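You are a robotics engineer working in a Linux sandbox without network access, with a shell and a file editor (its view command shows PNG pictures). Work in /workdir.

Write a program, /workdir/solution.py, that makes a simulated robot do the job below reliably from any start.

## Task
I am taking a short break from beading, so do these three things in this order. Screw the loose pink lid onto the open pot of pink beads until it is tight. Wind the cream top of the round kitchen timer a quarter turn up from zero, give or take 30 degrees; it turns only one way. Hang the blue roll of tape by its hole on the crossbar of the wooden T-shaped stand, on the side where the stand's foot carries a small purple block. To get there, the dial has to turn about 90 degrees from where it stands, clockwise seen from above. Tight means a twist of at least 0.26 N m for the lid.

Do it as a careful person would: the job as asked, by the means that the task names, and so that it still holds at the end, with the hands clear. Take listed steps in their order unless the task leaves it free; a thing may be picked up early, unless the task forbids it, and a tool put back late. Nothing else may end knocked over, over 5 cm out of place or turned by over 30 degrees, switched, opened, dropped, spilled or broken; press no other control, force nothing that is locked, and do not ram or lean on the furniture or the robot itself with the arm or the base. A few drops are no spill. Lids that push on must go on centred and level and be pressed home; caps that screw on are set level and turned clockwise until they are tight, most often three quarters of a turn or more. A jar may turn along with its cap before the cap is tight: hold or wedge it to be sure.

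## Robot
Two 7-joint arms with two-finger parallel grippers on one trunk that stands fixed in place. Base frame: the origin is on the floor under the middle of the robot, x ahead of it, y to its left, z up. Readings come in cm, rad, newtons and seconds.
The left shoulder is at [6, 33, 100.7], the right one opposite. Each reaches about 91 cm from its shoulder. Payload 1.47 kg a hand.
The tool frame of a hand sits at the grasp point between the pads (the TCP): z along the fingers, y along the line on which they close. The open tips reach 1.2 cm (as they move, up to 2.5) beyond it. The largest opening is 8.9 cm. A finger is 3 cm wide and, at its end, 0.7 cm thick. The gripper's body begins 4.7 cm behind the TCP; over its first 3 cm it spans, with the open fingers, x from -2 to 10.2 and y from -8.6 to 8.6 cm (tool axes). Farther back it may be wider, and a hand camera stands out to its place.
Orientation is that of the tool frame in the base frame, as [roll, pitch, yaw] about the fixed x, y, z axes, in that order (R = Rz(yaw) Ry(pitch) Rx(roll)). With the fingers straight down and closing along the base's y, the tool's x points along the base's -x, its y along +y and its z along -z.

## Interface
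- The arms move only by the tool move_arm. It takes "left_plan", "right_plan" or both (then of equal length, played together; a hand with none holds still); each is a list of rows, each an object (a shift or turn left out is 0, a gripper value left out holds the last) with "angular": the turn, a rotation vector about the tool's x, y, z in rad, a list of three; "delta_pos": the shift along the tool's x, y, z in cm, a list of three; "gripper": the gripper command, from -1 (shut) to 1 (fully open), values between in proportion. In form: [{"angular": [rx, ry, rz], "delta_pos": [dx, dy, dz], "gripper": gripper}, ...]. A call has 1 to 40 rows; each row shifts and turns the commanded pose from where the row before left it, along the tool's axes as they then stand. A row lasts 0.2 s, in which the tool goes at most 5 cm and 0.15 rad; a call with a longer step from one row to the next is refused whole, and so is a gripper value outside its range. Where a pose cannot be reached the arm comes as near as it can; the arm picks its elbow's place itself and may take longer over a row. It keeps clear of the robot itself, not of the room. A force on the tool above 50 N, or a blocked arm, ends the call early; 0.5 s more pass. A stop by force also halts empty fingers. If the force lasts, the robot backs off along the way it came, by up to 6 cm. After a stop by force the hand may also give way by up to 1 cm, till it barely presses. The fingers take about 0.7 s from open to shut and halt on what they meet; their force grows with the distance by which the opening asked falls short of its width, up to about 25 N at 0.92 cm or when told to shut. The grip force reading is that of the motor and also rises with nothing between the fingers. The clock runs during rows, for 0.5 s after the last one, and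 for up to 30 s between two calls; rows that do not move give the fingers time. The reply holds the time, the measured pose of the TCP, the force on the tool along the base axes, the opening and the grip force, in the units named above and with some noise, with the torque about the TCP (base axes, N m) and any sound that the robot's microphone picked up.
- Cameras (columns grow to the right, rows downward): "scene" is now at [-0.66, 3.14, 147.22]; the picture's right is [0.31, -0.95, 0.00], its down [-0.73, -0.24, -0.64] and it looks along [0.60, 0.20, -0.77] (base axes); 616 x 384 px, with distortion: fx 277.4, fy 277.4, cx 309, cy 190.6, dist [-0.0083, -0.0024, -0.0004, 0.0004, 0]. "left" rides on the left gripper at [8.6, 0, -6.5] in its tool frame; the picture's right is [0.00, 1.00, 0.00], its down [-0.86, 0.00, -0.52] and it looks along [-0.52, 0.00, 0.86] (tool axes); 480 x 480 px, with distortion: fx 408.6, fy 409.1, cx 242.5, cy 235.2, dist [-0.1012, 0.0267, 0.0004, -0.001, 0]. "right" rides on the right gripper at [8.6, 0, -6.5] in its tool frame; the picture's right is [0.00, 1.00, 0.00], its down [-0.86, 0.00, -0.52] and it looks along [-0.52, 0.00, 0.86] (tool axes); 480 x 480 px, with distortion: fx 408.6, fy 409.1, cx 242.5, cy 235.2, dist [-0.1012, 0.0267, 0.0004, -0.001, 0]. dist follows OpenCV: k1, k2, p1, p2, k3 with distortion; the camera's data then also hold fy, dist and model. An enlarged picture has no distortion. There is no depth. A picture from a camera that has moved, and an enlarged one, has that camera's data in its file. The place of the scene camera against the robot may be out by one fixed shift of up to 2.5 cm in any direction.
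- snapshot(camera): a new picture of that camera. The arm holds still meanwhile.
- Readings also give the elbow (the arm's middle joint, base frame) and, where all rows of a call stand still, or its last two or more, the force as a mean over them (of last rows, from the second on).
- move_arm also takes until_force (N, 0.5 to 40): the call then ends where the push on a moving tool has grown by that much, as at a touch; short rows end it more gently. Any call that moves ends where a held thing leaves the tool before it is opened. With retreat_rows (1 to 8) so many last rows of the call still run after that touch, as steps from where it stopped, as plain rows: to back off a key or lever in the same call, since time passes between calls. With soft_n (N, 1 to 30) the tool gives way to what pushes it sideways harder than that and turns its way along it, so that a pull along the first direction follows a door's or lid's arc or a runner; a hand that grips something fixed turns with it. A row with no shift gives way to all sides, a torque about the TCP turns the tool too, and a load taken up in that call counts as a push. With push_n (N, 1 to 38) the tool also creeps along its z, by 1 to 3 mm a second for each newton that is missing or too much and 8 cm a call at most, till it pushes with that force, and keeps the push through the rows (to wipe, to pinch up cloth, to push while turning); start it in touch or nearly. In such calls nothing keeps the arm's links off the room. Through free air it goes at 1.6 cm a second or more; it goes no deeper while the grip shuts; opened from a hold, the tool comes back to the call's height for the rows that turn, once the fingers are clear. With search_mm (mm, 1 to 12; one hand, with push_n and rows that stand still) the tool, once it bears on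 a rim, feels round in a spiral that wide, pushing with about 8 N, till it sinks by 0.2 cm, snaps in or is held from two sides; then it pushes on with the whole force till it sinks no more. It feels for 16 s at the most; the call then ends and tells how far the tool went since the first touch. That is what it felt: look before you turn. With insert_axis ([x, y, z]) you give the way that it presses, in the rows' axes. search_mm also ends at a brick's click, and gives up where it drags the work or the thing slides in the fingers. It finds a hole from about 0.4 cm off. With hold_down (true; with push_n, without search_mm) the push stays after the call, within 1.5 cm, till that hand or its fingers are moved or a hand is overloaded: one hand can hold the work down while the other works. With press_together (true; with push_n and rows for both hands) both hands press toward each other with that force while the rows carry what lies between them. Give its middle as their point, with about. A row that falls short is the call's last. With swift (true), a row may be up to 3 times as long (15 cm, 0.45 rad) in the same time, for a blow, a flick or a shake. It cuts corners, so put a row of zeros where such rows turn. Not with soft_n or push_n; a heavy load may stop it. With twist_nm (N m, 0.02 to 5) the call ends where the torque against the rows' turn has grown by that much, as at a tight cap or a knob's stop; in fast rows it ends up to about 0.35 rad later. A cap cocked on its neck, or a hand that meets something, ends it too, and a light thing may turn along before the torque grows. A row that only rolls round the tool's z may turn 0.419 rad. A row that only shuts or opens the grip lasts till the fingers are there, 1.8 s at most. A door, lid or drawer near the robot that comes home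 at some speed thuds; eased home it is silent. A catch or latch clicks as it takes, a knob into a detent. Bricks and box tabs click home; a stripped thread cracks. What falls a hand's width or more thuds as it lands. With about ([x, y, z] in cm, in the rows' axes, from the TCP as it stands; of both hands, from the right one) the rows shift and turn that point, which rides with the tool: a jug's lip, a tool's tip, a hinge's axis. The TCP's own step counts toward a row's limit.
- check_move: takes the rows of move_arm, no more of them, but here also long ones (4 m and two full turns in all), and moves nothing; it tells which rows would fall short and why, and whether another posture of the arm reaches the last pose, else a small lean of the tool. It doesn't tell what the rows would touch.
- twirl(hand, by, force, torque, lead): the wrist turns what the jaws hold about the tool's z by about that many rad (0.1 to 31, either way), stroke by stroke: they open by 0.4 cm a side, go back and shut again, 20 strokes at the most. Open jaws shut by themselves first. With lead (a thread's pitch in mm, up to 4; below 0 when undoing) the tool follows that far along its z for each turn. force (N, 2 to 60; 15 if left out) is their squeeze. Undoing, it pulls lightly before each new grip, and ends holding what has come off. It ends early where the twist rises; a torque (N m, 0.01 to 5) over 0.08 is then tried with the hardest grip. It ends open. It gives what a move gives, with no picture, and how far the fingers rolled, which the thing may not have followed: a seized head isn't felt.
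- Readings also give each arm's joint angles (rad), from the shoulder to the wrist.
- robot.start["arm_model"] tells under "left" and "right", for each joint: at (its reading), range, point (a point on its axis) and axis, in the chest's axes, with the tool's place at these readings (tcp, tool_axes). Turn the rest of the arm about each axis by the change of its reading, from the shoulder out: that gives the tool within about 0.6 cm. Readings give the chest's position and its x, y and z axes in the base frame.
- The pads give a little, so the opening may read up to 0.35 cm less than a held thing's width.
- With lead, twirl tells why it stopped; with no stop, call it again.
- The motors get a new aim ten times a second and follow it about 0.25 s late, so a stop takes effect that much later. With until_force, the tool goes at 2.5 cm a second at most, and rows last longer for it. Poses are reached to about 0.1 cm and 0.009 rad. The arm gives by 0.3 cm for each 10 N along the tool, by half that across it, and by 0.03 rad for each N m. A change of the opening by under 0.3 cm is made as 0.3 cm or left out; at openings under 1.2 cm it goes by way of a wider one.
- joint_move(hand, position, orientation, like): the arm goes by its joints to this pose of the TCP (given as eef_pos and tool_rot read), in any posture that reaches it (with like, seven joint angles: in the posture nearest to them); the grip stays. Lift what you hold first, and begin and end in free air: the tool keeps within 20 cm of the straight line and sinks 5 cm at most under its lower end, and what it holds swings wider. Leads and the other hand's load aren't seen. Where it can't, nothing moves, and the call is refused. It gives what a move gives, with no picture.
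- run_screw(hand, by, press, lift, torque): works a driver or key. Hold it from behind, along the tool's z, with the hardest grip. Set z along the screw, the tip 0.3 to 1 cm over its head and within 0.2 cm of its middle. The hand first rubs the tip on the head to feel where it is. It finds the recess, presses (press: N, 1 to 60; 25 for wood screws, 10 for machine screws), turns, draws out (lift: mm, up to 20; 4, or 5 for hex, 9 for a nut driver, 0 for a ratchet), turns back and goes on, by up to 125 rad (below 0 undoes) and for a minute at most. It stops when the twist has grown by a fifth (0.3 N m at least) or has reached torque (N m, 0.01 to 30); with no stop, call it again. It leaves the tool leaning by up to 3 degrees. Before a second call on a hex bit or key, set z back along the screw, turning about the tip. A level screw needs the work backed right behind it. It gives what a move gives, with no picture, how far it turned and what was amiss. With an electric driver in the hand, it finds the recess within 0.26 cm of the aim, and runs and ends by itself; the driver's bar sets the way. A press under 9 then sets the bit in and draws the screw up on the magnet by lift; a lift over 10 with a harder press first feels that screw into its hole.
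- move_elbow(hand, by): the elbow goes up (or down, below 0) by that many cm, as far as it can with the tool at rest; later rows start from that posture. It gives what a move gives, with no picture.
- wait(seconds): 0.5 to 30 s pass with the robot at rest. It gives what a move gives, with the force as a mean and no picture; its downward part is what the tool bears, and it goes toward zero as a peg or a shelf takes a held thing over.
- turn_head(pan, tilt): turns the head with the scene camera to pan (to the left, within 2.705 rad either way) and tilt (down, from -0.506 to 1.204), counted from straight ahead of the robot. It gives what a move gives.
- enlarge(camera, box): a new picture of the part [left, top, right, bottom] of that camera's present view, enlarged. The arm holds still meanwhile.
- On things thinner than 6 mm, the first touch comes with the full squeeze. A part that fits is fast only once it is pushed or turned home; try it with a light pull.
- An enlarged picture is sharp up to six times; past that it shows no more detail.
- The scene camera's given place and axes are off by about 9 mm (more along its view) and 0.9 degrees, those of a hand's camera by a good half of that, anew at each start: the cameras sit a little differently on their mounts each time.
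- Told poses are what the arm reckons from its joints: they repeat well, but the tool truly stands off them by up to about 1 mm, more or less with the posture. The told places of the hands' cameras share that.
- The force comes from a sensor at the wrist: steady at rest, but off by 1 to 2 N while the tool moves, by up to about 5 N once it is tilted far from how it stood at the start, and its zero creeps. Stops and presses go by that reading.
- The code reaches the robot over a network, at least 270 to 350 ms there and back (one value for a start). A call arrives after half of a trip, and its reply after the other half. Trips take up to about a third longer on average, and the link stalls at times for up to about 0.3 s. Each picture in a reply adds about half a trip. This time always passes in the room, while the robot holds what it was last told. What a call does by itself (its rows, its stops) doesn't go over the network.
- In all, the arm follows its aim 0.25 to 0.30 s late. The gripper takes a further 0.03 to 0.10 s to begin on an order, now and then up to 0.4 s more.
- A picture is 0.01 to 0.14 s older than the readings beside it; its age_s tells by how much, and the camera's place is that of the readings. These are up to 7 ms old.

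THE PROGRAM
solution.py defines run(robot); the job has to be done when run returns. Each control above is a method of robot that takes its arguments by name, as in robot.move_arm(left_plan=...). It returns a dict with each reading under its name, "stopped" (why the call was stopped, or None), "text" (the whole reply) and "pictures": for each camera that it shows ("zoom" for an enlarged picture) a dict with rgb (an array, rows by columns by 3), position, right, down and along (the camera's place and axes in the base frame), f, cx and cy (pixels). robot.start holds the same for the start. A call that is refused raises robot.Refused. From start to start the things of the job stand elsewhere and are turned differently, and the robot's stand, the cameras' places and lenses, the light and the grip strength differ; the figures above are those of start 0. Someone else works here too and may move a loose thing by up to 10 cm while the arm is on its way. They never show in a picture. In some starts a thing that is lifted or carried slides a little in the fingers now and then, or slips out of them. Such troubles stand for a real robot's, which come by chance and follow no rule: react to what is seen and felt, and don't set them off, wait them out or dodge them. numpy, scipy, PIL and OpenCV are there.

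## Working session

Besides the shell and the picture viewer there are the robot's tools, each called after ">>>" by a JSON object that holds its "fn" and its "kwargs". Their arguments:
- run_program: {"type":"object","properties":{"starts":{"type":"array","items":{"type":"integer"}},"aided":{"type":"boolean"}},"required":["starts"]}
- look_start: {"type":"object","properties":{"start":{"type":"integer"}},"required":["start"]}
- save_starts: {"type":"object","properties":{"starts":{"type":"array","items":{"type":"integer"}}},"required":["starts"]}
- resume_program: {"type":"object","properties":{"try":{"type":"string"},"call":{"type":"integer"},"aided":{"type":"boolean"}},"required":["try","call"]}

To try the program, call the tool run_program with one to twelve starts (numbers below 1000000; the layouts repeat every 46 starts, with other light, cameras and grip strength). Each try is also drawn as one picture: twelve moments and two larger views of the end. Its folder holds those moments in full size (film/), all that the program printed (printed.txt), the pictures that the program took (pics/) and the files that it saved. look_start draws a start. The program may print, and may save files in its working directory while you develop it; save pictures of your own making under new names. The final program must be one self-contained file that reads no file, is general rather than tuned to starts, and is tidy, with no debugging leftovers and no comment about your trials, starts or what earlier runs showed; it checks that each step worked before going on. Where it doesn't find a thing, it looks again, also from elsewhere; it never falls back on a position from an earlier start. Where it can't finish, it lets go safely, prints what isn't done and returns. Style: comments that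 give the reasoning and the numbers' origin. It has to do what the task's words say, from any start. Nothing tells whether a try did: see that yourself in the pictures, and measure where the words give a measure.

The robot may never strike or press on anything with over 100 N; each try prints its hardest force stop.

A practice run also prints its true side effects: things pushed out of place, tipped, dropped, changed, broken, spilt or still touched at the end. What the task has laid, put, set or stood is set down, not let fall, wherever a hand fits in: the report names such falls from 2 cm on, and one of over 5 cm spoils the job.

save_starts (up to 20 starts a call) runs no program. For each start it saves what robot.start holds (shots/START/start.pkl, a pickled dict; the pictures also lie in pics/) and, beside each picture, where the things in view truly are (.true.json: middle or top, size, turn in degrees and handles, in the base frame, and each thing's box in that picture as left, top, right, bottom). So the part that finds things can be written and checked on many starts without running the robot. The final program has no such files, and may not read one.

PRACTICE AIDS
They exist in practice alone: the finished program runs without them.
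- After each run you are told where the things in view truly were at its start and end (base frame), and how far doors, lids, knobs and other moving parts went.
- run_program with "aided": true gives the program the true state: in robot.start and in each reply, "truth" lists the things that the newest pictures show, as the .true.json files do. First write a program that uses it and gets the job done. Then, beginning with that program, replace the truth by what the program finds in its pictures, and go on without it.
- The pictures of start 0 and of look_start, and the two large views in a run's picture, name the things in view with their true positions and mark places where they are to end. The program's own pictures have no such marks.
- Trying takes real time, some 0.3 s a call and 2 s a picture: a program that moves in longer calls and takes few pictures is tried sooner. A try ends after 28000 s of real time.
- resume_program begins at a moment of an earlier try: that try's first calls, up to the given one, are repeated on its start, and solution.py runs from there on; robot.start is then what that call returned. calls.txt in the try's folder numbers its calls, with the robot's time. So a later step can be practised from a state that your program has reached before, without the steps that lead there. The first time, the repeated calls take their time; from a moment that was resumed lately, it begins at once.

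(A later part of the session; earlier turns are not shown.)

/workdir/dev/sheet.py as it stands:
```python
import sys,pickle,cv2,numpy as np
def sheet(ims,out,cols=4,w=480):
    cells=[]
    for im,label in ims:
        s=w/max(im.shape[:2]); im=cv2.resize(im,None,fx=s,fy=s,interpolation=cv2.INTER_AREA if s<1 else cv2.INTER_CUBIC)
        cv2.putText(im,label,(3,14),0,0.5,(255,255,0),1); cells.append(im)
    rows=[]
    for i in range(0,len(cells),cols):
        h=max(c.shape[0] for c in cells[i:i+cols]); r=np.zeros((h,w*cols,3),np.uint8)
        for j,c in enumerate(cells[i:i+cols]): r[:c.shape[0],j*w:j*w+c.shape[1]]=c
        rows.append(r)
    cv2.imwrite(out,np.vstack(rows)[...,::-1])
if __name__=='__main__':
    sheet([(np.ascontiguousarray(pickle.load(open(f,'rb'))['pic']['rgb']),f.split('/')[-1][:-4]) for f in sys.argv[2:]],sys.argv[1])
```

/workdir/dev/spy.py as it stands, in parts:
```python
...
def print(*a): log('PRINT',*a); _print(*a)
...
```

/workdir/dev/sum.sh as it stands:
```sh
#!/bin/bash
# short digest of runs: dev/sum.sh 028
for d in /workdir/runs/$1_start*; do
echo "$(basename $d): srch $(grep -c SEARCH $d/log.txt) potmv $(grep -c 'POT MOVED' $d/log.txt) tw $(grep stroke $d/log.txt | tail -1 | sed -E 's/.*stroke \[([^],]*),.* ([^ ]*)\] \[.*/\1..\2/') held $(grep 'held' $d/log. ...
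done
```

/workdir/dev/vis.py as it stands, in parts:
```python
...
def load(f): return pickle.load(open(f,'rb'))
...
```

>>> {"fn": "run_program", "kwargs": {"starts": [15,20,29,32,33,49,53,58,59,60], "aided": true}}

```text
start 15: the program ran to its end; ended at 316 s after 186 calls; force stops 0; side effects: none; picture: runs/029_start15/film.png
truly, at the start (base frame, cm): pink bead pot middle [65.7, -23.5, 78.0], turned 149.0 degrees; dial middle [65.5, 6.5, 79.8], turned to 0.0 degrees (shut 0.0, open 355.0); masking tape middle [48.1, 25.1, 76.2], turned 21.0 degrees; kitchen timer middle [65.5, 6.5, 76.7], turned -72.0 degrees; bracelet stand middle [75.8, 21.9, 85.1], turned 95.0 degrees; loom base middle [73.9, 24.6, 76.8], turned 95.0 degrees
truly, at the end (base frame, cm): pink bead pot middle [65.5, -23.7, 78.0], turned 143.0 degrees; dial middle [65.3, 6.2, 79.8], turned to 93.7 degrees (shut 0.0, open 355.0); masking tape middle [75.2, 28.6, 88.9], turned 17.0 degrees; stand's bar top [75.4, 26.9, 92.8], turned 95.0 degrees
truly, parts that move: dial turns from 0 (shut) to 355 (open) degrees: 0 at the start, 0 to 100.4 on the way, 93.7 at the end; tool drawer slides from 0 (shut) to 280 (open) mm: 0 at the start, 0 to 0 on the way, 0 at the end; band drawer slides from 0 (shut) to 280 (open) mm: 0 at the start, 0 to 0 on the way, 0 at the end; band box lid turns from 0 (shut) to 115 (open) degrees: 115 at the start, 115 to 115 on the way, 115 at the end
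All is done.

start 20: the program ran to its end; ended at 351 s after 210 calls; force stops 0; side effects: none; picture: runs/029_start20/film.png
truly, at the start (base frame, cm): pink bead pot middle [66.1, 2.4, 78.0], turned 22.0 degrees; dial middle [64.1, 15.5, 79.8], turned to 0.0 degrees (shut 0.0, open 355.0); masking tape middle [63.7, 42.2, 76.2], turned -143.0 degrees; stand's bar top [81.8, 25.2, 92.8], turned 66.0 degrees; kitchen timer middle [64.1, 15.5, 76.7], turned -87.0 degrees; lid middle [58.0, -25.0, 75.6], turned -90.0 degrees
truly, at the end (base frame, cm): pink bead pot middle [66.5, 2.7, 78.0], turned 15.0 degrees; dial middle [63.9, 15.4, 79.8], turned to 88.6 degrees (shut 0.0, open 355.0); masking tape middle [81.9, 25.5, 89.0], turned 173.0 degrees; stand's bar top [81.8, 25.2, 92.8], turned 66.0 degrees
truly, parts that move: dial turns from 0 (shut) to 355 (open) degrees: 0 at the start, 0 to 96.1 on the way, 88.6 at the end; tool drawer slides from 0 (shut) to 280 (open) mm: 0 at the start, 0 to 0 on the way, 0 at the end; kitchen scale tare button slides from 0 (shut) to 2 (open) mm: -0 at the start, -0 to -0 on the way, -0 at the end; band drawer slides from 0 (shut) to 280 (open) mm: 0 at the start, 0 to 0 on the way, 0 at the end
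All is done.

start 29: the program ran to its end; ended at 391 s after 228 calls; force stops 0; side effects: none; picture: runs/029_start29/film.png
truly, at the start (base frame, cm): pink bead pot middle [51.7, -3.4, 78.0], turned 87.0 degrees; dial middle [50.8, 5.1, 79.8], turned to 0.0 degrees (shut 0.0, open 355.0); masking tape middle [55.9, 33.0, 76.2], turned -71.0 degrees; stand's bar top [59.9, 11.5, 92.8], turned -176.0 degrees; bracelet stand middle [64.9, 11.9, 85.1], turned -176.0 degrees; kitchen timer middle [50.8, 5.1, 76.7], turned 113.0 degrees; loom base middle [62.2, 10.0, 76.8], turned -176.0 degrees; lid middle [58.0, -20.0, 75.6], turned -90.0 degrees
truly, at the end (base frame, cm): pink bead pot middle [51.8, -3.5, 78.0], turned 83.0 degrees; dial middle [50.5, 5.1, 79.8], turned to 89.7 degrees (shut 0.0, open 355.0); masking tape middle [59.4, 11.5, 89.0], turned -70.0 degrees; stand's bar top [59.9, 11.5, 92.8], turned -175.0 degrees
truly, parts that move: dial turns from 0 (shut) to 355 (open) degrees: 0 at the start, 0 to 97 on the way, 89.7 at the end; tool drawer slides from 0 (shut) to 280 (open) mm: 0 at the start, 0 to 0 on the way, 0 at the end; band drawer slides from 0 (shut) to 280 (open) mm: 0 at the start, 0 to 0 on the way, 0 at the end
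All is done.

start 32: the program ran to its end; ended at 408 s after 241 calls; force stops 0; side effects: none; picture: runs/029_start32/film.png
truly, at the start (base frame, cm): pink bead pot middle [72.5, -7.3, 78.0], turned -70.0 degrees; dial middle [56.1, -7.6, 79.8], turned to 0.0 degrees (shut 0.0, open 355.0); masking tape middle [55.8, 27.4, 76.2], turned 88.0 degrees; stand's bar top [77.2, 18.8, 92.8], turned 97.0 degrees; green pony bead middle [79.1, -59.1, 75.7], turned -58.0 degrees; orange pony bead middle [79.4, -60.2, 75.7], turned -38.0 degrees; kitchen timer middle [56.1, -7.6, 76.7], turned -13.0 degrees; purple pony bead middle [80.2, -57.3, 75.7], turned -66.0 degrees
truly, at the end (base frame, cm): pink bead pot middle [72.5, -7.2, 78.0], turned 155.0 degrees; dial middle [56.0, -7.7, 79.8], turned to 93.0 degrees (shut 0.0, open 355.0); masking tape middle [77.1, 19.3, 88.9], turned 20.0 degrees; stand's bar top [77.2, 18.9, 92.8], turned 97.0 degrees
truly, parts that move: dial turns from 0 (shut) to 355 (open) degrees: 0 at the start, 0 to 100.3 on the way, 93 at the end; tool drawer slides from 0 (shut) to 280 (open) mm: 0 at the start, 0 to 0 on the way, 0 at the end; band drawer slides from 0 (shut) to 280 (open) mm: 0 at the start, 0 to 0 on the way, 0 at the end; kitchen scale tare button slides from 0 (shut) to 2 (open) mm: -0 at the start, -0 to -0 on the way, -0 at the end
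All is done.

start 33: the program ran to its end; ended at 339 s after 202 calls; force stops 0; side effects: none; picture: runs/029_start33/film.png
truly, at the start (base frame, cm): pink bead pot middle [54.6, -13.9, 78.0], turned -2.0 degrees; dial middle [74.1, -34.4, 79.8], turned to 0.0 degrees (shut 0.0, open 355.0); masking tape middle [62.6, 30.2, 76.2], turned -102.0 degrees; stand's bar top [61.1, 11.4, 92.8], turned -164.0 degrees; lid middle [58.0, -30.0, 75.6], turned -90.0 degrees; bracelet stand middle [65.9, 12.8, 85.1], turned -164.0 degrees; loom base middle [63.6, 10.4, 76.8], turned -164.0 degrees
truly, at the end (base frame, cm): pink bead pot middle [55.1, -13.8, 78.0], turned -8.0 degrees; dial middle [74.1, -34.6, 79.8], turned to 91.7 degrees (shut 0.0, open 355.0); masking tape middle [60.5, 11.3, 89.0], turned 92.0 degrees; stand's bar top [61.1, 11.4, 92.8], turned -164.0 degrees
truly, parts that move: dial turns from 0 (shut) to 355 (open) degrees: 0 at the start, 0 to 100.2 on the way, 91.7 at the end; tool drawer slides from 0 (shut) to 280 (open) mm: 0 at the start, 0 to 0 on the way, 0 at the end; band drawer slides from 0 (shut) to 280 (open) mm: 0 at the start, 0 to 0 on the way, 0 at the end
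While trying to screw the lid tight: it slipped from the fingers.
All is done.

start 49: the program ran to its end; ended at 503 s after 301 calls; force stops 0; side effects: none; picture: runs/029_start49/film.png
truly, at the start (base frame, cm): pink bead pot middle [43.9, -10.0, 78.0], turned 113.0 degrees; dial middle [70.1, -11.7, 79.8], turned to 0.0 degrees (shut 0.0, open 355.0); masking tape middle [33.9, 32.2, 76.2], turned -3.0 degrees; stand's bar top [37.2, 1.7, 92.8], turned -128.0 degrees; loose blue loom band middle [49.4, -22.1, 75.1]; bracelet stand middle [40.3, 5.7, 85.1], turned -128.0 degrees; loose blue loom band middle [49.9, -26.0, 75.1]; lid middle [33.0, -30.0, 75.6], turned -90.0 degrees; loose blue loom band middle [51.8, -21.9, 75.2]; loose blue loom band middle [51.5, -20.0, 75.1]; loose blue loom band middle [52.5, -23.8, 75.1]; loose blue loom band middle [51.7, -26.1, 75.1]; loose blue loom band middle [53.1, -22.9, 75.1]; loose pink loom band middle [57.9, -22.9, 75.1]; loose pink loom band middle [58.1, -19.7, 75.1]; loose pink loom band middle [59.0, -23.0, 75.2]
truly, at the end (base frame, cm): pink bead pot middle [34.4, -30.1, 78.0], turned 99.0 degrees; dial middle [70.4, -11.8, 79.8], turned to 84.4 degrees (shut 0.0, open 355.0); masking tape middle [36.9, 1.3, 89.0], turned 169.0 degrees; stand's bar top [37.2, 1.7, 92.8], turned -128.0 degrees
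truly, parts that move: dial turns from 0 (shut) to 355 (open) degrees: 0 at the start, 0 to 99.7 on the way, 84.4 at the end; kitchen scale tare button slides from 0 (shut) to 2 (open) mm: -0 at the start, -0 to -0 on the way, -0 at the end; tool drawer slides from 0 (shut) to 280 (open) mm: 0 at the start, 0 to 0 on the way, 0 at the end; band drawer slides from 0 (shut) to 280 (open) mm: 0 at the start, 0 to 0 on the way, 0 at the end; band box lid turns from 0 (shut) to 115 (open) degrees: 115 at the start, 115 to 115 on the way, 115 at the end
While trying to screw the lid tight: the pot is not seen where it should be.
While trying to hang up the tape: the tape does not stay in its place.
All is done.

start 53: the program ran to its end; ended at 325 s after 189 calls; force stops 0; side effects: none; picture: runs/029_start53/film.png
truly, at the start (base frame, cm): pink bead pot middle [54.7, -14.2, 78.0], turned -120.0 degrees; dial middle [72.0, -9.7, 79.8], turned to 0.0 degrees (shut 0.0, open 355.0); masking tape middle [59.1, 27.7, 76.2], turned -68.0 degrees; stand's bar top [65.5, 5.2, 92.8], turned -36.0 degrees; lid middle [53.0, -25.0, 75.6], turned -90.0 degrees; bracelet stand middle [61.4, 8.1, 85.1], turned -36.0 degrees; loose blue loom band middle [69.4, -17.2, 75.1]; loose blue loom band middle [69.9, -21.0, 75.1]; loom base middle [64.7, 7.8, 76.8], turned -36.0 degrees; loose blue loom band middle [71.7, -21.1, 75.1]; loose blue loom band middle [71.8, -16.9, 75.2]; loose blue loom band middle [71.5, -15.0, 75.1]
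truly, at the end (base frame, cm): pink bead pot middle [55.4, -14.0, 78.0], turned -134.0 degrees; dial middle [72.1, -10.0, 79.8], turned to 91.3 degrees (shut 0.0, open 355.0); masking tape middle [66.1, 4.7, 89.0], turned -153.0 degrees; stand's bar top [65.5, 5.2, 92.8], turned -35.0 degrees
truly, parts that move: dial turns from 0 (shut) to 355 (open) degrees: 0 at the start, 0 to 98.3 on the way, 91.3 at the end; tool drawer slides from 0 (shut) to 280 (open) mm: 0 at the start, 0 to 0 on the way, 0 at the end; band drawer slides from 0 (shut) to 280 (open) mm: 0 at the start, 0 to 0 on the way, 0 at the end
All is done.

start 58: the program ran to its end; ended at 300 s after 179 calls; force stops 0; side effects: none; picture: runs/029_start58/film.png
truly, at the start (base frame, cm): pink bead pot middle [53.8, -4.1, 78.0], turned 89.0 degrees; dial middle [58.1, -16.8, 79.8], turned to 0.0 degrees (shut 0.0, open 355.0); masking tape middle [56.2, 44.4, 76.2], turned 150.0 degrees; stand's bar top [78.4, 14.8, 92.8], turned -34.0 degrees; bracelet stand middle [74.3, 17.6, 85.1], turned -34.0 degrees; kitchen timer middle [58.1, -16.8, 76.7], turned -136.0 degrees; lid middle [53.0, -30.0, 75.6], turned -90.0 degrees; loom base middle [77.6, 17.4, 76.8], turned -34.0 degrees; C-clip middle [74.7, 32.9, 75.1], turned -27.0 degrees
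truly, at the end (base frame, cm): pink bead pot middle [54.1, -3.9, 78.0], turned 77.0 degrees; dial middle [58.3, -16.8, 79.8], turned to 95.6 degrees (shut 0.0, open 355.0); masking tape middle [78.8, 14.5, 89.1], turned 83.0 degrees; stand's bar top [78.4, 14.8, 92.8], turned -34.0 degrees
truly, parts that move: dial turns from 0 (shut) to 355 (open) degrees: 0 at the start, 0 to 101.8 on the way, 95.6 at the end; tool drawer slides from 0 (shut) to 280 (open) mm: 0 at the start, 0 to 0 on the way, 0 at the end; kitchen scale tare button slides from 0 (shut) to 2 (open) mm: -0 at the start, -0 to -0 on the way, -0 at the end; band drawer slides from 0 (shut) to 280 (open) mm: 0 at the start, 0 to 0 on the way, 0 at the end
All is done.

start 59: the program ran to its end; ended at 399 s after 222 calls; force stops 0; side effects: none; picture: runs/029_start59/film.png
truly, at the start (base frame, cm): pink bead pot middle [66.0, -11.5, 78.0], turned -101.0 degrees; dial middle [81.9, -33.8, 79.8], turned to 0.0 degrees (shut 0.0, open 355.0); masking tape middle [56.8, 23.4, 76.2], turned 65.0 degrees; stand's bar top [79.5, 8.8, 92.8], turned 4.0 degrees; bracelet stand middle [74.5, 8.5, 85.1], turned 4.0 degrees; loom base middle [77.2, 10.3, 76.8], turned 4.0 degrees
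truly, at the end (base frame, cm): pink bead pot middle [66.3, -11.4, 78.0], turned -105.0 degrees; dial middle [81.9, -33.8, 79.8], turned to 93.0 degrees (shut 0.0, open 355.0); masking tape middle [80.0, 8.9, 89.1], turned -33.0 degrees; stand's bar top [79.5, 8.8, 92.8], turned 4.0 degrees
truly, parts that move: dial turns from 0 (shut) to 355 (open) degrees: 0 at the start, 0 to 102 on the way, 93 at the end; tool drawer slides from 0 (shut) to 280 (open) mm: 0 at the start, 0 to 0 on the way, 0 at the end; band drawer slides from 0 (shut) to 280 (open) mm: 0 at the start, 0 to 0 on the way, 0 at the end
All is done.

start 60: the program ran to its end; ended at 399 s after 245 calls; force stops 0; side effects: none; picture: runs/029_start60/film.png
truly, at the start (base frame, cm): pink bead pot middle [53.2, -11.6, 78.0], turned -41.0 degrees; dial middle [75.6, 12.9, 79.8], turned to 0.0 degrees (shut 0.0, open 355.0); masking tape middle [45.5, 16.5, 76.2], turned 8.0 degrees; stand's bar top [58.9, 17.6, 92.8], turned 86.0 degrees; bracelet stand middle [58.6, 12.6, 85.1], turned 86.0 degrees; loom base middle [57.1, 15.5, 76.8], turned 86.0 degrees; lid middle [53.0, -25.0, 75.6], turned -90.0 degrees; loose blue loom band middle [69.4, -17.1, 75.1]; loose blue loom band middle [71.5, -15.0, 75.1]; loose blue loom band middle [69.9, -21.0, 75.1]; loose blue loom band middle [71.8, -16.9, 75.2]; C-clip middle [74.7, 37.9, 75.1], turned -27.0 degrees; loose blue loom band middle [72.5, -18.8, 75.1]; loose blue loom band middle [71.7, -21.1, 75.1]; lid middle [75.0, 44.5, 77.8], turned -90.0 degrees; C-clip middle [76.3, 35.5, 75.1], turned -46.0 degrees
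truly, at the end (base frame, cm): pink bead pot middle [53.3, -11.4, 78.0], turned -45.0 degrees; dial middle [75.7, 12.7, 79.8], turned to 94.2 degrees (shut 0.0, open 355.0); masking tape middle [58.9, 17.8, 89.0], turned 8.0 degrees; stand's bar top [58.9, 17.6, 92.8], turned 86.0 degrees
truly, parts that move: dial turns from 0 (shut) to 355 (open) degrees: 0 at the start, 0 to 101.9 on the way, 94.2 at the end; tool drawer slides from 0 (shut) to 280 (open) mm: 0 at the start, 0 to 0 on the way, 0 at the end; band drawer slides from 0 (shut) to 280 (open) mm: 0 at the start, 0 to 0 on the way, 0 at the end
While trying to find the things: the views of the tape do not agree.
All is done.
```

```bash
cd /workdir; dev/sum.sh 029; echo; grep -v 'scene' runs/029_start49/log.txt | cut -c1-190; cat runs/029_start49/printed.txt
```

```text
029_start15: srch 1 potmv 0 tw -0.02..0.4 held lid:0.85 tape:0.81  hang True 0.77 [ 6.63 -0.01 13.9 ] low  
029_start20: srch 0 potmv 2 tw -0.04..0.44 held lid:0.89 tape:0.60  hang True 0.60 [ 5.43  0.02 14.  ] low  
029_start29: srch 1 potmv 2 tw 0.03..0.5 held lid:0.98 tape:0.67  hang True 0.80 [ 5.46  0.15 14.  ] low  
029_start32: srch 0 potmv 2 tw -0.01..0.43 held lid:0.75 tape:0.77  hang True 0.64 [ 5.45 -0.09 13.9 ] low closed_pot:0.55  
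029_start33: srch 0 potmv 0 tw 0.05..0.49 held lid:0.98 tape:0.75  hang True 0.81 [ 5.6  -0.15 14.  ] low  
029_start49: srch 0 potmv 2 tw -0.05..0.44 held lid:0.98 lid:0.82 tape:0.70  hang True 0.66 [ 5.75 -0.12 14.  ] low pot:0.19  
029_start53: srch 0 potmv 0 tw -0.0..0.42 held lid:0.98 tape:0.84  hang True 0.69 [ 5.84 -0.14 14.  ] low stand:0.64  
029_start58: srch 0 potmv 0 tw 0.02..0.43 held lid:0.98 tape:0.76  hang True 0.60 [ 5.62 -0.16 14.1 ] low  
029_start59: srch 1 potmv 2 tw 0.04..0.48 held lid:0.92 tape:0.80  hang True 0.77 [ 5.44  0.05 14.1 ] low stand:0.66  
029_start60: srch 0 potmv 0 tw 0.04..0.53 held lid:0.94 tape:0.79  hang True 0.49 [ 5.31  0.16 14.  ] low  

   8 == clear the view True {} None
  14 FALLEN 0.95 [2.2  1.37 0.26] tilt 2 0
  31   see 20 right lid 1.00 [ 0.32 -0.22] moved 2.3 
  41 calib right [ 0.07 -0.13  0.  ] [0.13 0.23 0.  ] [-0.18 -0.12  0.15]
  56   see 36 left tape 0.88 [ 0.24 -0.12] moved 2.5 
  64   see 39 left tape 0.86 [-0.01  0.39] moved 0.6 
  75 calib left [0.12 0.14 0.  ] [-0.04  0.21 -0.25] [ 0.69  0.26 -0.02]
  80 align [ 0.3   1.68 -1.3 ] [ 0.07  0.59 -0.4 ]
  80 FALLEN 0.95 [ 0.02 -0.01  0.22] tilt 2 0
  80 == find the things True {'pink bead pot': 113.0, 'kitchen timer': -118.0} 0.0
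  80 FALLEN 0.94 [ 0.02 -0.01  0.22] tilt 2 0
 110   see 84 right pot 0.96 [ 0.14 -0.14] moved 0.2 
 117   see 87 right lid 1.00 [ 0.11 -0.16] moved 0.2 
 125 grasp right lid 4.88 20.4
 127 held 91 lid 0.98 slid [ 0.04 -0.03 -0.  ] tipped 0.0 err [ 0.17 -0.19 -0.06] tilt 0.4 true 0
 127   see 91 right pot 0.97 [ 0.15 -0.15] moved 0.0 
 133   at right [ 43.93 -10.15  82.24] {'until_force': 3}
 135 held 96 lid 0.82 slid [0.09 0.42 0.54] tipped 9.8 err [ 0.14  0.23 -0.08] tilt 9.5 true 0
 135   see 96 right pot 0.19 [-0.06 -0.07] moved 4.6 
 135 PRINT While trying to screw the lid tight: the pot is not seen where it should be.
 141   stop move_arm stopped in row 2 (right hand): the force on the tool changed by as muc {'until_force': 3}
 141   at right [ 33.93 -30.15  80.26] {'until_force': 3}
 146 FALLEN 0.94 [ 0.02 -0.01  0.22] tilt 2 0
 162   see 118 right closed_pot 0.78 [ 0.04 -0.11] moved 0.2 
 169 grasp right pot 5.12 20.9
 174   stop move_arm stopped in row 6 (right hand): the force on the tool changed by as muc {'until_force': 3}
 174   at right [ 45.49 -33.49  79.33] {'until_force': 3}
 177   see 125 right closed_pot 0.80 [ 0.13 -0.14] moved 0.2 
 177 POT MOVED [ 45.  -33.5  75. ] home [ 34.04 -30.11  75.  ]
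 192   see 131 left closed_pot 0.87 [0.13 0.24] moved 0.4 
 200 grasp left pot 5.15 20.6
 204   see 136 right closed_pot 0.72 [ 0.17 -0.25] moved 0.4 
 213 grasp right lid 4.85 20.6
 225 stroke [-0.02, -0.01, -0.01, 0.0, 0.01, 0.03, 0.05] [ 0.1 -0.2 -0.3]
 229 grasp right lid 4.92 21.3
 240 stroke [-0.02, 0.02, 0.02, 0.02, 0.03, 0.06, 0.05] [ 0.2 -0.1  0. ]
 244 grasp right lid 4.88 20.8
 256 stroke [0.0, 0.02, 0.01, 0.04, 0.03, 0.04, 0.04] [ 0.  -0.2  0.1]
 262 grasp right lid 4.85 20.8
 273 stroke [-0.06, 0.02, 0.03, 0.02, 0.03, 0.03, 0.04] [ 0.1 -0.3  0. ]
 277 grasp right lid 4.92 20.7
 284 stroke [-0.05, 0.18, 0.27, 0.33, 0.44] [ 0.  -0.3  0.1]
 286   see 183 right closed_pot 1.00 [ 0.14 -0.21] moved 0.1 
 292 == screw the lid tight True {'pink bead pot': 108.0, 'kitchen timer': -118.0} 0.0
 298 FALLEN 0.96 [ 0.02 -0.01  0.23] tilt 2 0
 310   see 201 right closed_pot 0.97 [ 0.13 -0.2 ] moved 0.1 
 317 grasp right pot 5.08 21.0
 321   stop move_arm stopped in row 2 (right hand): the force on the tool changed by as muc {'until_force': 3}
 321   at right [ 34.62 -30.1   80.86] {'until_force': 3}
 324   see 208 right closed_pot 1.00 [ 0.07 -0.17] moved 0.5 
 324 POT MOVED [ 34.04 -30.11  75.  ] home [ 34.04 -30.11  75.  ]
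 324 == put the pot back True {'pink bead pot': 99.0, 'kitchen timer': -118.0} 0.0
 326 FALLEN 0.96 [ 0.02 -0.01  0.23] tilt 2 0
 342   see 222 right timer 1.00 [ 0.11 -0.12] moved 0.2 
 349 grasp right timer 6.15 21.1
 361 wound right 101
 361 == wind the timer True {'pink bead pot': 99.0, 'kitchen timer': -118.0} 0.0
 365 hangs 235 False 0.01 [-16.91 -21.38   1.2 ]
 365 FALLEN 0.96 [ 0.02 -0.01  0.23] tilt 2 0
 379   see 247 left stand 0.77 [0.22 0.14] moved 0.1 yaw 0
 381 tape plan [[34.0, 32.0, 83.0], [34.0, 32.0, 103.0], [31.0, -6.0, 103.0], [31.0, -6.0, 92.0]]
 394   see 251 left tape 1.00 [0.18 0.17] moved 0.2 
 394 tape plan [[34.0, 32.0, 83.0], [34.0, 32.0, 103.0], [31.0, -6.0, 103.0], [31.0, -6.0, 92.0]]
 411   see 255 left tape 0.98 [0.05 0.06] moved 0.2 
 413   see 257 left tape 0.75 [0.15 0.36] moved 5.7 
 415 tape plan [[32.0, 27.0, 78.0], [32.0, 17.0, 78.0], [31.0, -6.0, 92.0]]
 432   see 263 left tape 0.95 [0.01 0.15] moved 4.2 
 432 PRINT While trying to hang up the tape: the tape does not stay in its place.
 441 hangs 268 False 0.02 [ -7.53 -17.94   1.2 ]
 451   see 277 left stand 0.75 [0.23 0.14] moved 0.1 yaw 0
 453 tape plan [[31.0, 23.0, 78.0], [31.0, 14.0, 78.0], [31.0, -6.0, 92.0]]
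 466   see 282 left tape 0.97 [0.01 0.15] moved 0.1 
 468   see 284 left tape 0.95 [-0.02  0.19] moved 0.0 
 473 grasp left tape 2.12 20.6
 479 held 288 tape 0.70 slid [ 0.38 -0.09 -0.24] tipped 4.2 err [ 0.25 -0.01 -0.08] tilt 86.2 true 86
 489   stop move_arm stopped in row 7 (left hand): the force on the tool changed by as much {'until_force': 2.5}
 489   at left [33.12  4.27 87.28] {'until_force': 2.5}
 502 hangs 301 True 0.66 [ 5.75 -0.12 14.  ]
 502 == hang up the tape True {'pink bead pot': 99.0, 'kitchen timer': -121.0} 84.4
 502 == clear the hands True {'pink bead pot': 99.0, 'kitchen timer': -121.0} 84.4
 502 PRINT All is done.
While trying to screw the lid tight: the pot is not seen where it should be.
While trying to hang up the tape: the tape does not stay in its place.
All is done.
```

```bash
cd /workdir; grep -v 'scene' runs/029_start32/log.txt | cut -c1-190 | head -50; echo; grep -v scene runs/029_start33/log.txt | cut -c1-190 | head -44;  echo; grep -v scene runs/029_start60/log.txt | cut -c1-190 | head -14
```

```text
   7 == clear the view True {} None
  28   see 16 right lid 1.00 [ 0.71 -0.1 ] moved 2.9 
  32   see 18 right lid 1.00 [ 0.64 -0.27] moved 0.2 
  43 calib right [0.08 0.17 0.  ] [-0.48 -0.06 -0.96] [ 0.05 -0.09  0.12]
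  53   see 31 left tape 0.93 [-0.42 -0.56] moved 2.4 
  64 calib left [-0.08 -0.02  0.  ] [-0.17  0.06 -0.57] [ 0.02 -0.67  0.4 ]
  67 align [1.86 0.62 1.34] [ 1.41 -0.34 -0.2 ]
  67 == find the things True {'pink bead pot': -70.0, 'kitchen timer': -13.0} 0.0
  91   see 67 right pot 0.93 [0.13 0.18] moved 0.1 
 100 grasp right pot 5.15 27.2
 104   stop move_arm stopped in row 6 (right hand): the force on the tool changed by as muc {'until_force': 3}
 104   at right [66.95 -8.67 79.33] {'until_force': 3}
 107   see 75 right pot 0.94 [0.09 0.2 ] moved 0.1 
 107 POT MOVED [67.5 -8.5 75. ] home [72.63 -7.12 75.  ]
 112   see 78 right pot 0.97 [0.05 0.23] moved 0.0 
 118   see 81 right lid 1.00 [0.1  0.21] moved 0.1 
 127 grasp right lid 4.83 27.8
 129 held 86 lid 0.75 slid [-0.16  0.    0.01] tipped 0.1 err [ 0.03 -0.01 -0.26] tilt 0.8 true 1
 129   see 86 right pot 0.97 [0.07 0.21] moved 0.0 
 136   stop move_arm stopped in row 7 (right hand): the force on the tool changed by as muc {'until_force': 3}
 136   at right [67.55 -8.34 83.07] {'until_force': 3}
 141   at right [67.72 -8.11 82.89] {'push_n': 14}
 146   see 95 right closed_pot 0.94 [0.03 0.1 ] moved 0.8 
 146 lid on; pot yaw 155.0
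 158   see 102 left closed_pot 0.70 [-0.03 -0.14] moved 0.3 
 166 grasp left pot 5.15 26.8
 173   see 108 right closed_pot 0.55 [0.08 0.1 ] moved 0.1 
 180 grasp right lid 4.96 27.9
 191 stroke [-0.02, 0.02, 0.01, 0.0, -0.01, -0.01, 0.01] [ 0.1  0.  -0.4]
 195 grasp right lid 4.86 27.6
 206 stroke [-0.0, 0.04, 0.04, 0.05, 0.05, 0.06, 0.05] [-0.2 -0.2 -0.1]
 211 grasp right lid 4.86 27.7
 222 stroke [0.01, 0.05, 0.03, 0.04, 0.03, 0.03, 0.03] [-0.1  0.1  0.3]
 227 grasp right lid 4.93 27.6
 238 stroke [-0.01, 0.03, 0.02, 0.05, 0.05, 0.04, 0.03] [0.2 0.1 0. ]
 242 grasp right lid 4.86 27.8
 254 stroke [-0.02, 0.02, 0.02, 0.01, 0.04, 0.02, 0.05] [-0.4  0.  -0.1]
 258 grasp right lid 4.86 28.3
 265 stroke [-0.01, 0.18, 0.27, 0.36, 0.43] [-0.1 -0.1 -0.2]
 267   see 162 right closed_pot 0.99 [0.05 0.1 ] moved 0.0 
 275 == screw the lid tight True {'pink bead pot': 156.0, 'kitchen timer': -13.0} 0.0
 291   see 178 right closed_pot 0.99 [0.11 0.2 ] moved 0.1 
 300 grasp right pot 5.12 27.2
 304   stop move_arm stopped in row 7 (right hand): the force on the tool changed by as muc {'until_force': 3}
 304   at right [72.12 -7.25 79.42] {'until_force': 3}
 307   see 186 right closed_pot 0.99 [0.14 0.24] moved 0.2 
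 307 POT MOVED [72.63 -7.12 75.  ] home [72.63 -7.12 75.  ]
 307 == put the pot back True {'pink bead pot': 155.0, 'kitchen timer': -13.0} 0.0
 323   see 197 left timer 0.96 [-0.11 -0.08] moved 0.2 
 331 grasp left timer 6.14 28.1

   7 == clear the view True {} None
  23   see 15 right lid 1.00 [-0.25 -0.2 ] moved 0.4 
  35 calib right [ 0.05 -0.13  0.  ] [ 0.28 -0.38  1.01] [-0.09 -0.07  0.28]
  46   see 29 left tape 0.97 [ 0.21 -0.32] moved 0.7 
  57 calib left [ 0.11 -0.13  0.  ] [-0.14  0.13 -0.45] [-0.05 -0.07  0.13]
  61 align [-0.18 -0.07  0.4 ] [-0.06  0.32 -0.14]
  61 == find the things True {'pink bead pot': -2.0, 'kitchen timer': 170.0} 0.0
  83   see 64 right pot 0.99 [ 0.02 -0.08] moved 0.1 
  88   see 67 right lid 1.00 [ 0.07 -0.11] moved 0.1 
  96 grasp right lid 4.87 19.9
  98   stop move_arm stopped in row 6 (right hand): the held thing left the tool; the comma {}
  98 PRINT While trying to screw the lid tight: it slipped from the fingers.
 109   see 81 right pot 0.96 [ 0.04 -0.09] moved 0.1 
 112   see 83 right lid 1.00 [ 0.08 -0.11] moved 0.0 
 119 grasp right lid 4.93 20.3
 122 held 87 lid 0.98 slid [-0.03 -0.03 -0.  ] tipped 0.0 err [ 0.01 -0.13  0.01] tilt 0.2 true 0
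 122   see 87 right pot 1.00 [ 0.04 -0.1 ] moved 0.0 
 128   stop move_arm stopped in row 8 (right hand): the force on the tool changed by as muc {'until_force': 3}
 128   at right [ 54.69 -13.95  82.87] {'until_force': 3}
 134   at right [ 54.93 -13.77  82.68] {'push_n': 14}
 139   see 96 right closed_pot 1.00 [ 0.04 -0.09] moved 0.4 
 139 lid on; pot yaw -9.0
 152   see 103 left closed_pot 1.00 [0.01 0.04] moved 0.1 
 160 grasp left pot 5.14 19.3
 166   see 109 right closed_pot 1.00 [ 0.12 -0.18] moved 0.3 
 172 grasp right lid 4.87 20.2
 185 stroke [-0.02, 0.07, 0.03, 0.01, -0.03, -0.01, -0.02] [-1.4  0.6  0.1]
 190 grasp right lid 4.87 20.0
 202 stroke [0.03, 0.01, 0.04, -0.01, -0.0, -0.0, 0.16] [-1.2  0.2  0.3]
 207 grasp right lid 4.93 19.6
 212 stroke [0.05, 0.4, 0.49] [-0.4  1.1 -0.7]
 213   see 136 right closed_pot 1.00 [ 0.   -0.15] moved 0.1 
 219 == screw the lid tight True {'pink bead pot': -8.0, 'kitchen timer': 170.0} 0.0
 219 == put the pot back True {'pink bead pot': -8.0, 'kitchen timer': 170.0} 0.0
 237   see 151 right timer 1.00 [ 0.02 -0.11] moved 0.0 
 244 grasp right timer 6.16 19.6
 257 wound right 101
 257 == wind the timer True {'pink bead pot': -8.0, 'kitchen timer': 170.0} 0.0
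 262 hangs 164 False 0.00 [ -1.47 -17.81   1.2 ]
 270   see 172 left stand 0.73 [ 0.03 -0.11] moved 0.1 yaw -0
 273 tape plan [[63.0, 30.0, 83.0], [54.0, 33.0, 85.0], [50.0, 24.0, 89.0], [55.0, 9.0, 92.0]]
 283   see 175 left tape 0.92 [ 0.04 -0.02] moved 0.1 
 285   see 177 left tape 0.75 [-0.65 -0.42] moved 4.7 
 287 tape plan [[67.0, 32.0, 83.0], [59.0, 36.0, 85.0], [54.0, 26.0, 89.0], [55.0, 10.0, 92.0]]

   9 == clear the view True {} None
  29   see 19 right lid 1.00 [-0.05  0.08] moved 2.7 
  34   see 21 right lid 1.00 [-0.09  0.11] moved 0.1 
  45 calib right [0.08 0.18 0.  ] [ 0.06  0.14 -0.14] [-0.05  0.14 -0.04]
  57   see 35 left tape 0.89 [-0.67  0.12] moved 2.6 
  61   see 37 left tape 0.81 [-0.66 -0.09] moved 0.2 
  72 PRINT While trying to find the things: the views of the tape do not agree.
  89   see 61 right lid 1.00 [0.07 0.2 ] moved 2.7 
  94   see 63 right lid 1.00 [0.06 0.19] moved 0.0 
 105 calib right [0.08 0.16 0.  ] [ 0.09  0.12 -0.1 ] [-0.13  0.09 -0.11]
 115   see 77 left tape 0.94 [-0.67  0.11] moved 2.6 
 120   see 79 left tape 0.81 [-0.65 -0.07] moved 0.2 
 133 calib left [-0.08 -0.18  0.  ] [ 0.49 -0.09  0.24] [-0.02  0.2   0.13]
 137 align [ 2.78 -0.14  0.75] [-0.04 -0.02 -0.71]
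```

```bash
cd /workdir; sed -n 86,104p runs/029_start49/calls.txt | cut -c1-330; echo; sed -n 82,96p runs/029_start32/calls.txt | cut -c1-330; ls runs/029_start49 | head -30
```

```text
86 117.0 s joint_move
87 117.3 s snapshot
88 122.8 s move_arm
89 124.8 s move_arm
90 127.2 s move_arm
91 127.5 s snapshot
92 129.3 s move_arm
93 130.4 s move_arm
94 133.2 s move_arm
95 135.0 s move_arm
96 135.4 s snapshot
97 139.3 s move_arm
98 140.6 s move_arm
99 141.8 s move_arm
100 143.9 s move_arm
101 145.9 s joint_move
102 146.2 s snapshot
103 146.9 s enlarge
104 147.6 s enlarge

82 123.6 s move_arm
83 124.7 s move_arm
84 126.6 s move_arm
85 128.9 s move_arm
86 129.2 s snapshot
87 131.4 s move_arm
88 132.5 s move_arm
89 133.5 s move_arm
90 135.8 s move_arm
91 141.2 s move_arm
92 143.0 s move_arm
93 144.7 s move_arm
94 145.7 s move_arm
95 146.1 s snapshot
96 148.2 s joint_move
calls.txt
film
film.png
log.txt
p008_scene.pkl
p009_scene.pkl
p010_scene.pkl
p011_scene.pkl
p012_scene.pkl
p013_scene.pkl
p014_scene.pkl
p015_scene.pkl
p016_scene.pkl
p017_scene.pkl
p020_right.pkl
p022_right.pkl
p024_right.pkl
p026_right.pkl
p028_right.pkl
p030_right.pkl
p036_left.pkl
p039_left.pkl
p041_left.pkl
p043_left.pkl
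p045_left.pkl
p047_left.pkl
p049_left.pkl
p052_scene.pkl
p053_scene.pkl
p054_scene.pkl
```

```bash
cd /workdir; cat dev/vis.py | head -40; cat dev/h1.py; python3 - <<'E'
import pickle,numpy as np
from PIL import Image
ims=[]
for r,n in (('029_start49',91),('029_start49',96),('029_start32',86),('029_start32',95)):
    d=pickle.load(open(f'runs/{r}/p{n:03d}_right.pkl','rb'))
    ims.append(d['pic']['rgb'])
    print(r,n,d['tool'][:3,3],{k:(v['centre'],v.get('tilt'),v.get('yaw')) for k,v in d['now'].items() if k in('lid','pink bead pot')})
Image.fromarray(np.vstack([np.hstack(ims[:2]),np.hstack(ims[2:])])).save('/tmp/a.png')
E
```

```text
import os; os.environ['OMP_NUM_THREADS']='1'
import pickle,glob,sys,time
sys.path.insert(0,'/workdir/dev')
for f in ('a_geo','b_arm','c_vision'): exec(open(f'/workdir/src/{f}.py').read())
from sheet import sheet
np.set_printoptions(precision=2,suppress=True,linewidth=150)
I=np.eye(4)
def load(f): return pickle.load(open(f,'rb'))
def true(T,name):
    if name in('stand','foot'):
        if "stand's bar" in T:
            b=T["stand's bar"]; a=b['yaw']*DEG; p=np.array(b['top'])-5*level(a)
            if 'bracelet stand' in T and abs(T['bracelet stand']['centre'][0]-p[0])<0.3: p=T['bracelet stand']['centre']
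        else: b=T['bracelet stand']; a=b['yaw']*DEG; p=b['centre']
        return shift([p[0],p[1],TABLE])@turn([0,0,a])
    k={'pot':'pink bead pot','beads':'pink bead pot','closed pot':'pink bead pot','lid':'lid','timer':'dial','tape':'masking tape'}[name]
    c=T[k]['centre']
    return shift([c[0],c[1],c[2]-0.6 if name=='lid' and c[2]>76 else TABLE])
def draw(v,name,frame,s=1,im=None):
    if im is None: im=cv2.resize(np.clip(v.rgb,0,255).astype(np.uint8),None,fx=s,fy=s,interpolation=cv2.INTER_CUBIC)
    _,px,n,sc,sh=(a[0] for a in v.trace(name,frame[None],60))
    for p in px[sh]: cv2.circle(im,tuple(np.round((p+0.5)*s-0.5).astype(int).tolist()),1,(0,255,0),-1)
    return im
def view_of(f):
    d=load(f); return View(d['pic'],d['cam'],d['mount']),d
exec(open('/workdir/dev/vis.py').read())
ims=[]
for f in sys.argv[1:]:
    v,d=view_of(f); t=d['truth']['lid']; T=shift(np.array(t['centre'])-[0,0,0.6])
    s=Sighting('lid',[v],T,(0.2,0.2,0.02,0.005,0.005,0)); fit([s],reach=0.4)
    im=draw(v,'lid',s.frame)
    ims.append((im,'%.2f'%s.share))
    ims.append((np.repeat(np.clip(v.tint('pink')*128,0,255).astype(np.uint8)[...,None],3,2),'tint'))
    px,_=v.project(carry(s.frame,np.array([[0,0,1.2],[1,0,1.2],[0,1,1.2]]))); print(sample(v.hue,px),sample(v.saturation,px),[sample(v.rgb[...,k],px) for k in range(3)])
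sheet(ims,'/tmp/s.png',4,400)
029_start49 91 [ 44.04 -14.79  85.3 ] {'pink bead pot': ([43.9, -10.0, 78.0], 0, 113.0), 'lid': ([44.0, -14.6, 83.6], 0, -90.0)}
029_start49 96 [ 43.96 -14.91  85.14] {'pink bead pot': ([44.0, -14.7, 80.9], 0, 112.0), 'lid': ([44.0, -14.7, 84.0], 0, -90.0)}
029_start32 86 [ 65.23 -12.47  85.18] {'pink bead pot': ([67.4, -8.6, 78.0], 0, -69.0), 'lid': ([65.1, -12.5, 83.7], 1, -94.0)}
029_start32 95 [67.67 -8.   91.83] {'pink bead pot': ([67.7, -7.7, 78.0], 0, 155.0), 'lid': ([67.7, -8.0, 81.3], 10, 127.0)}
```

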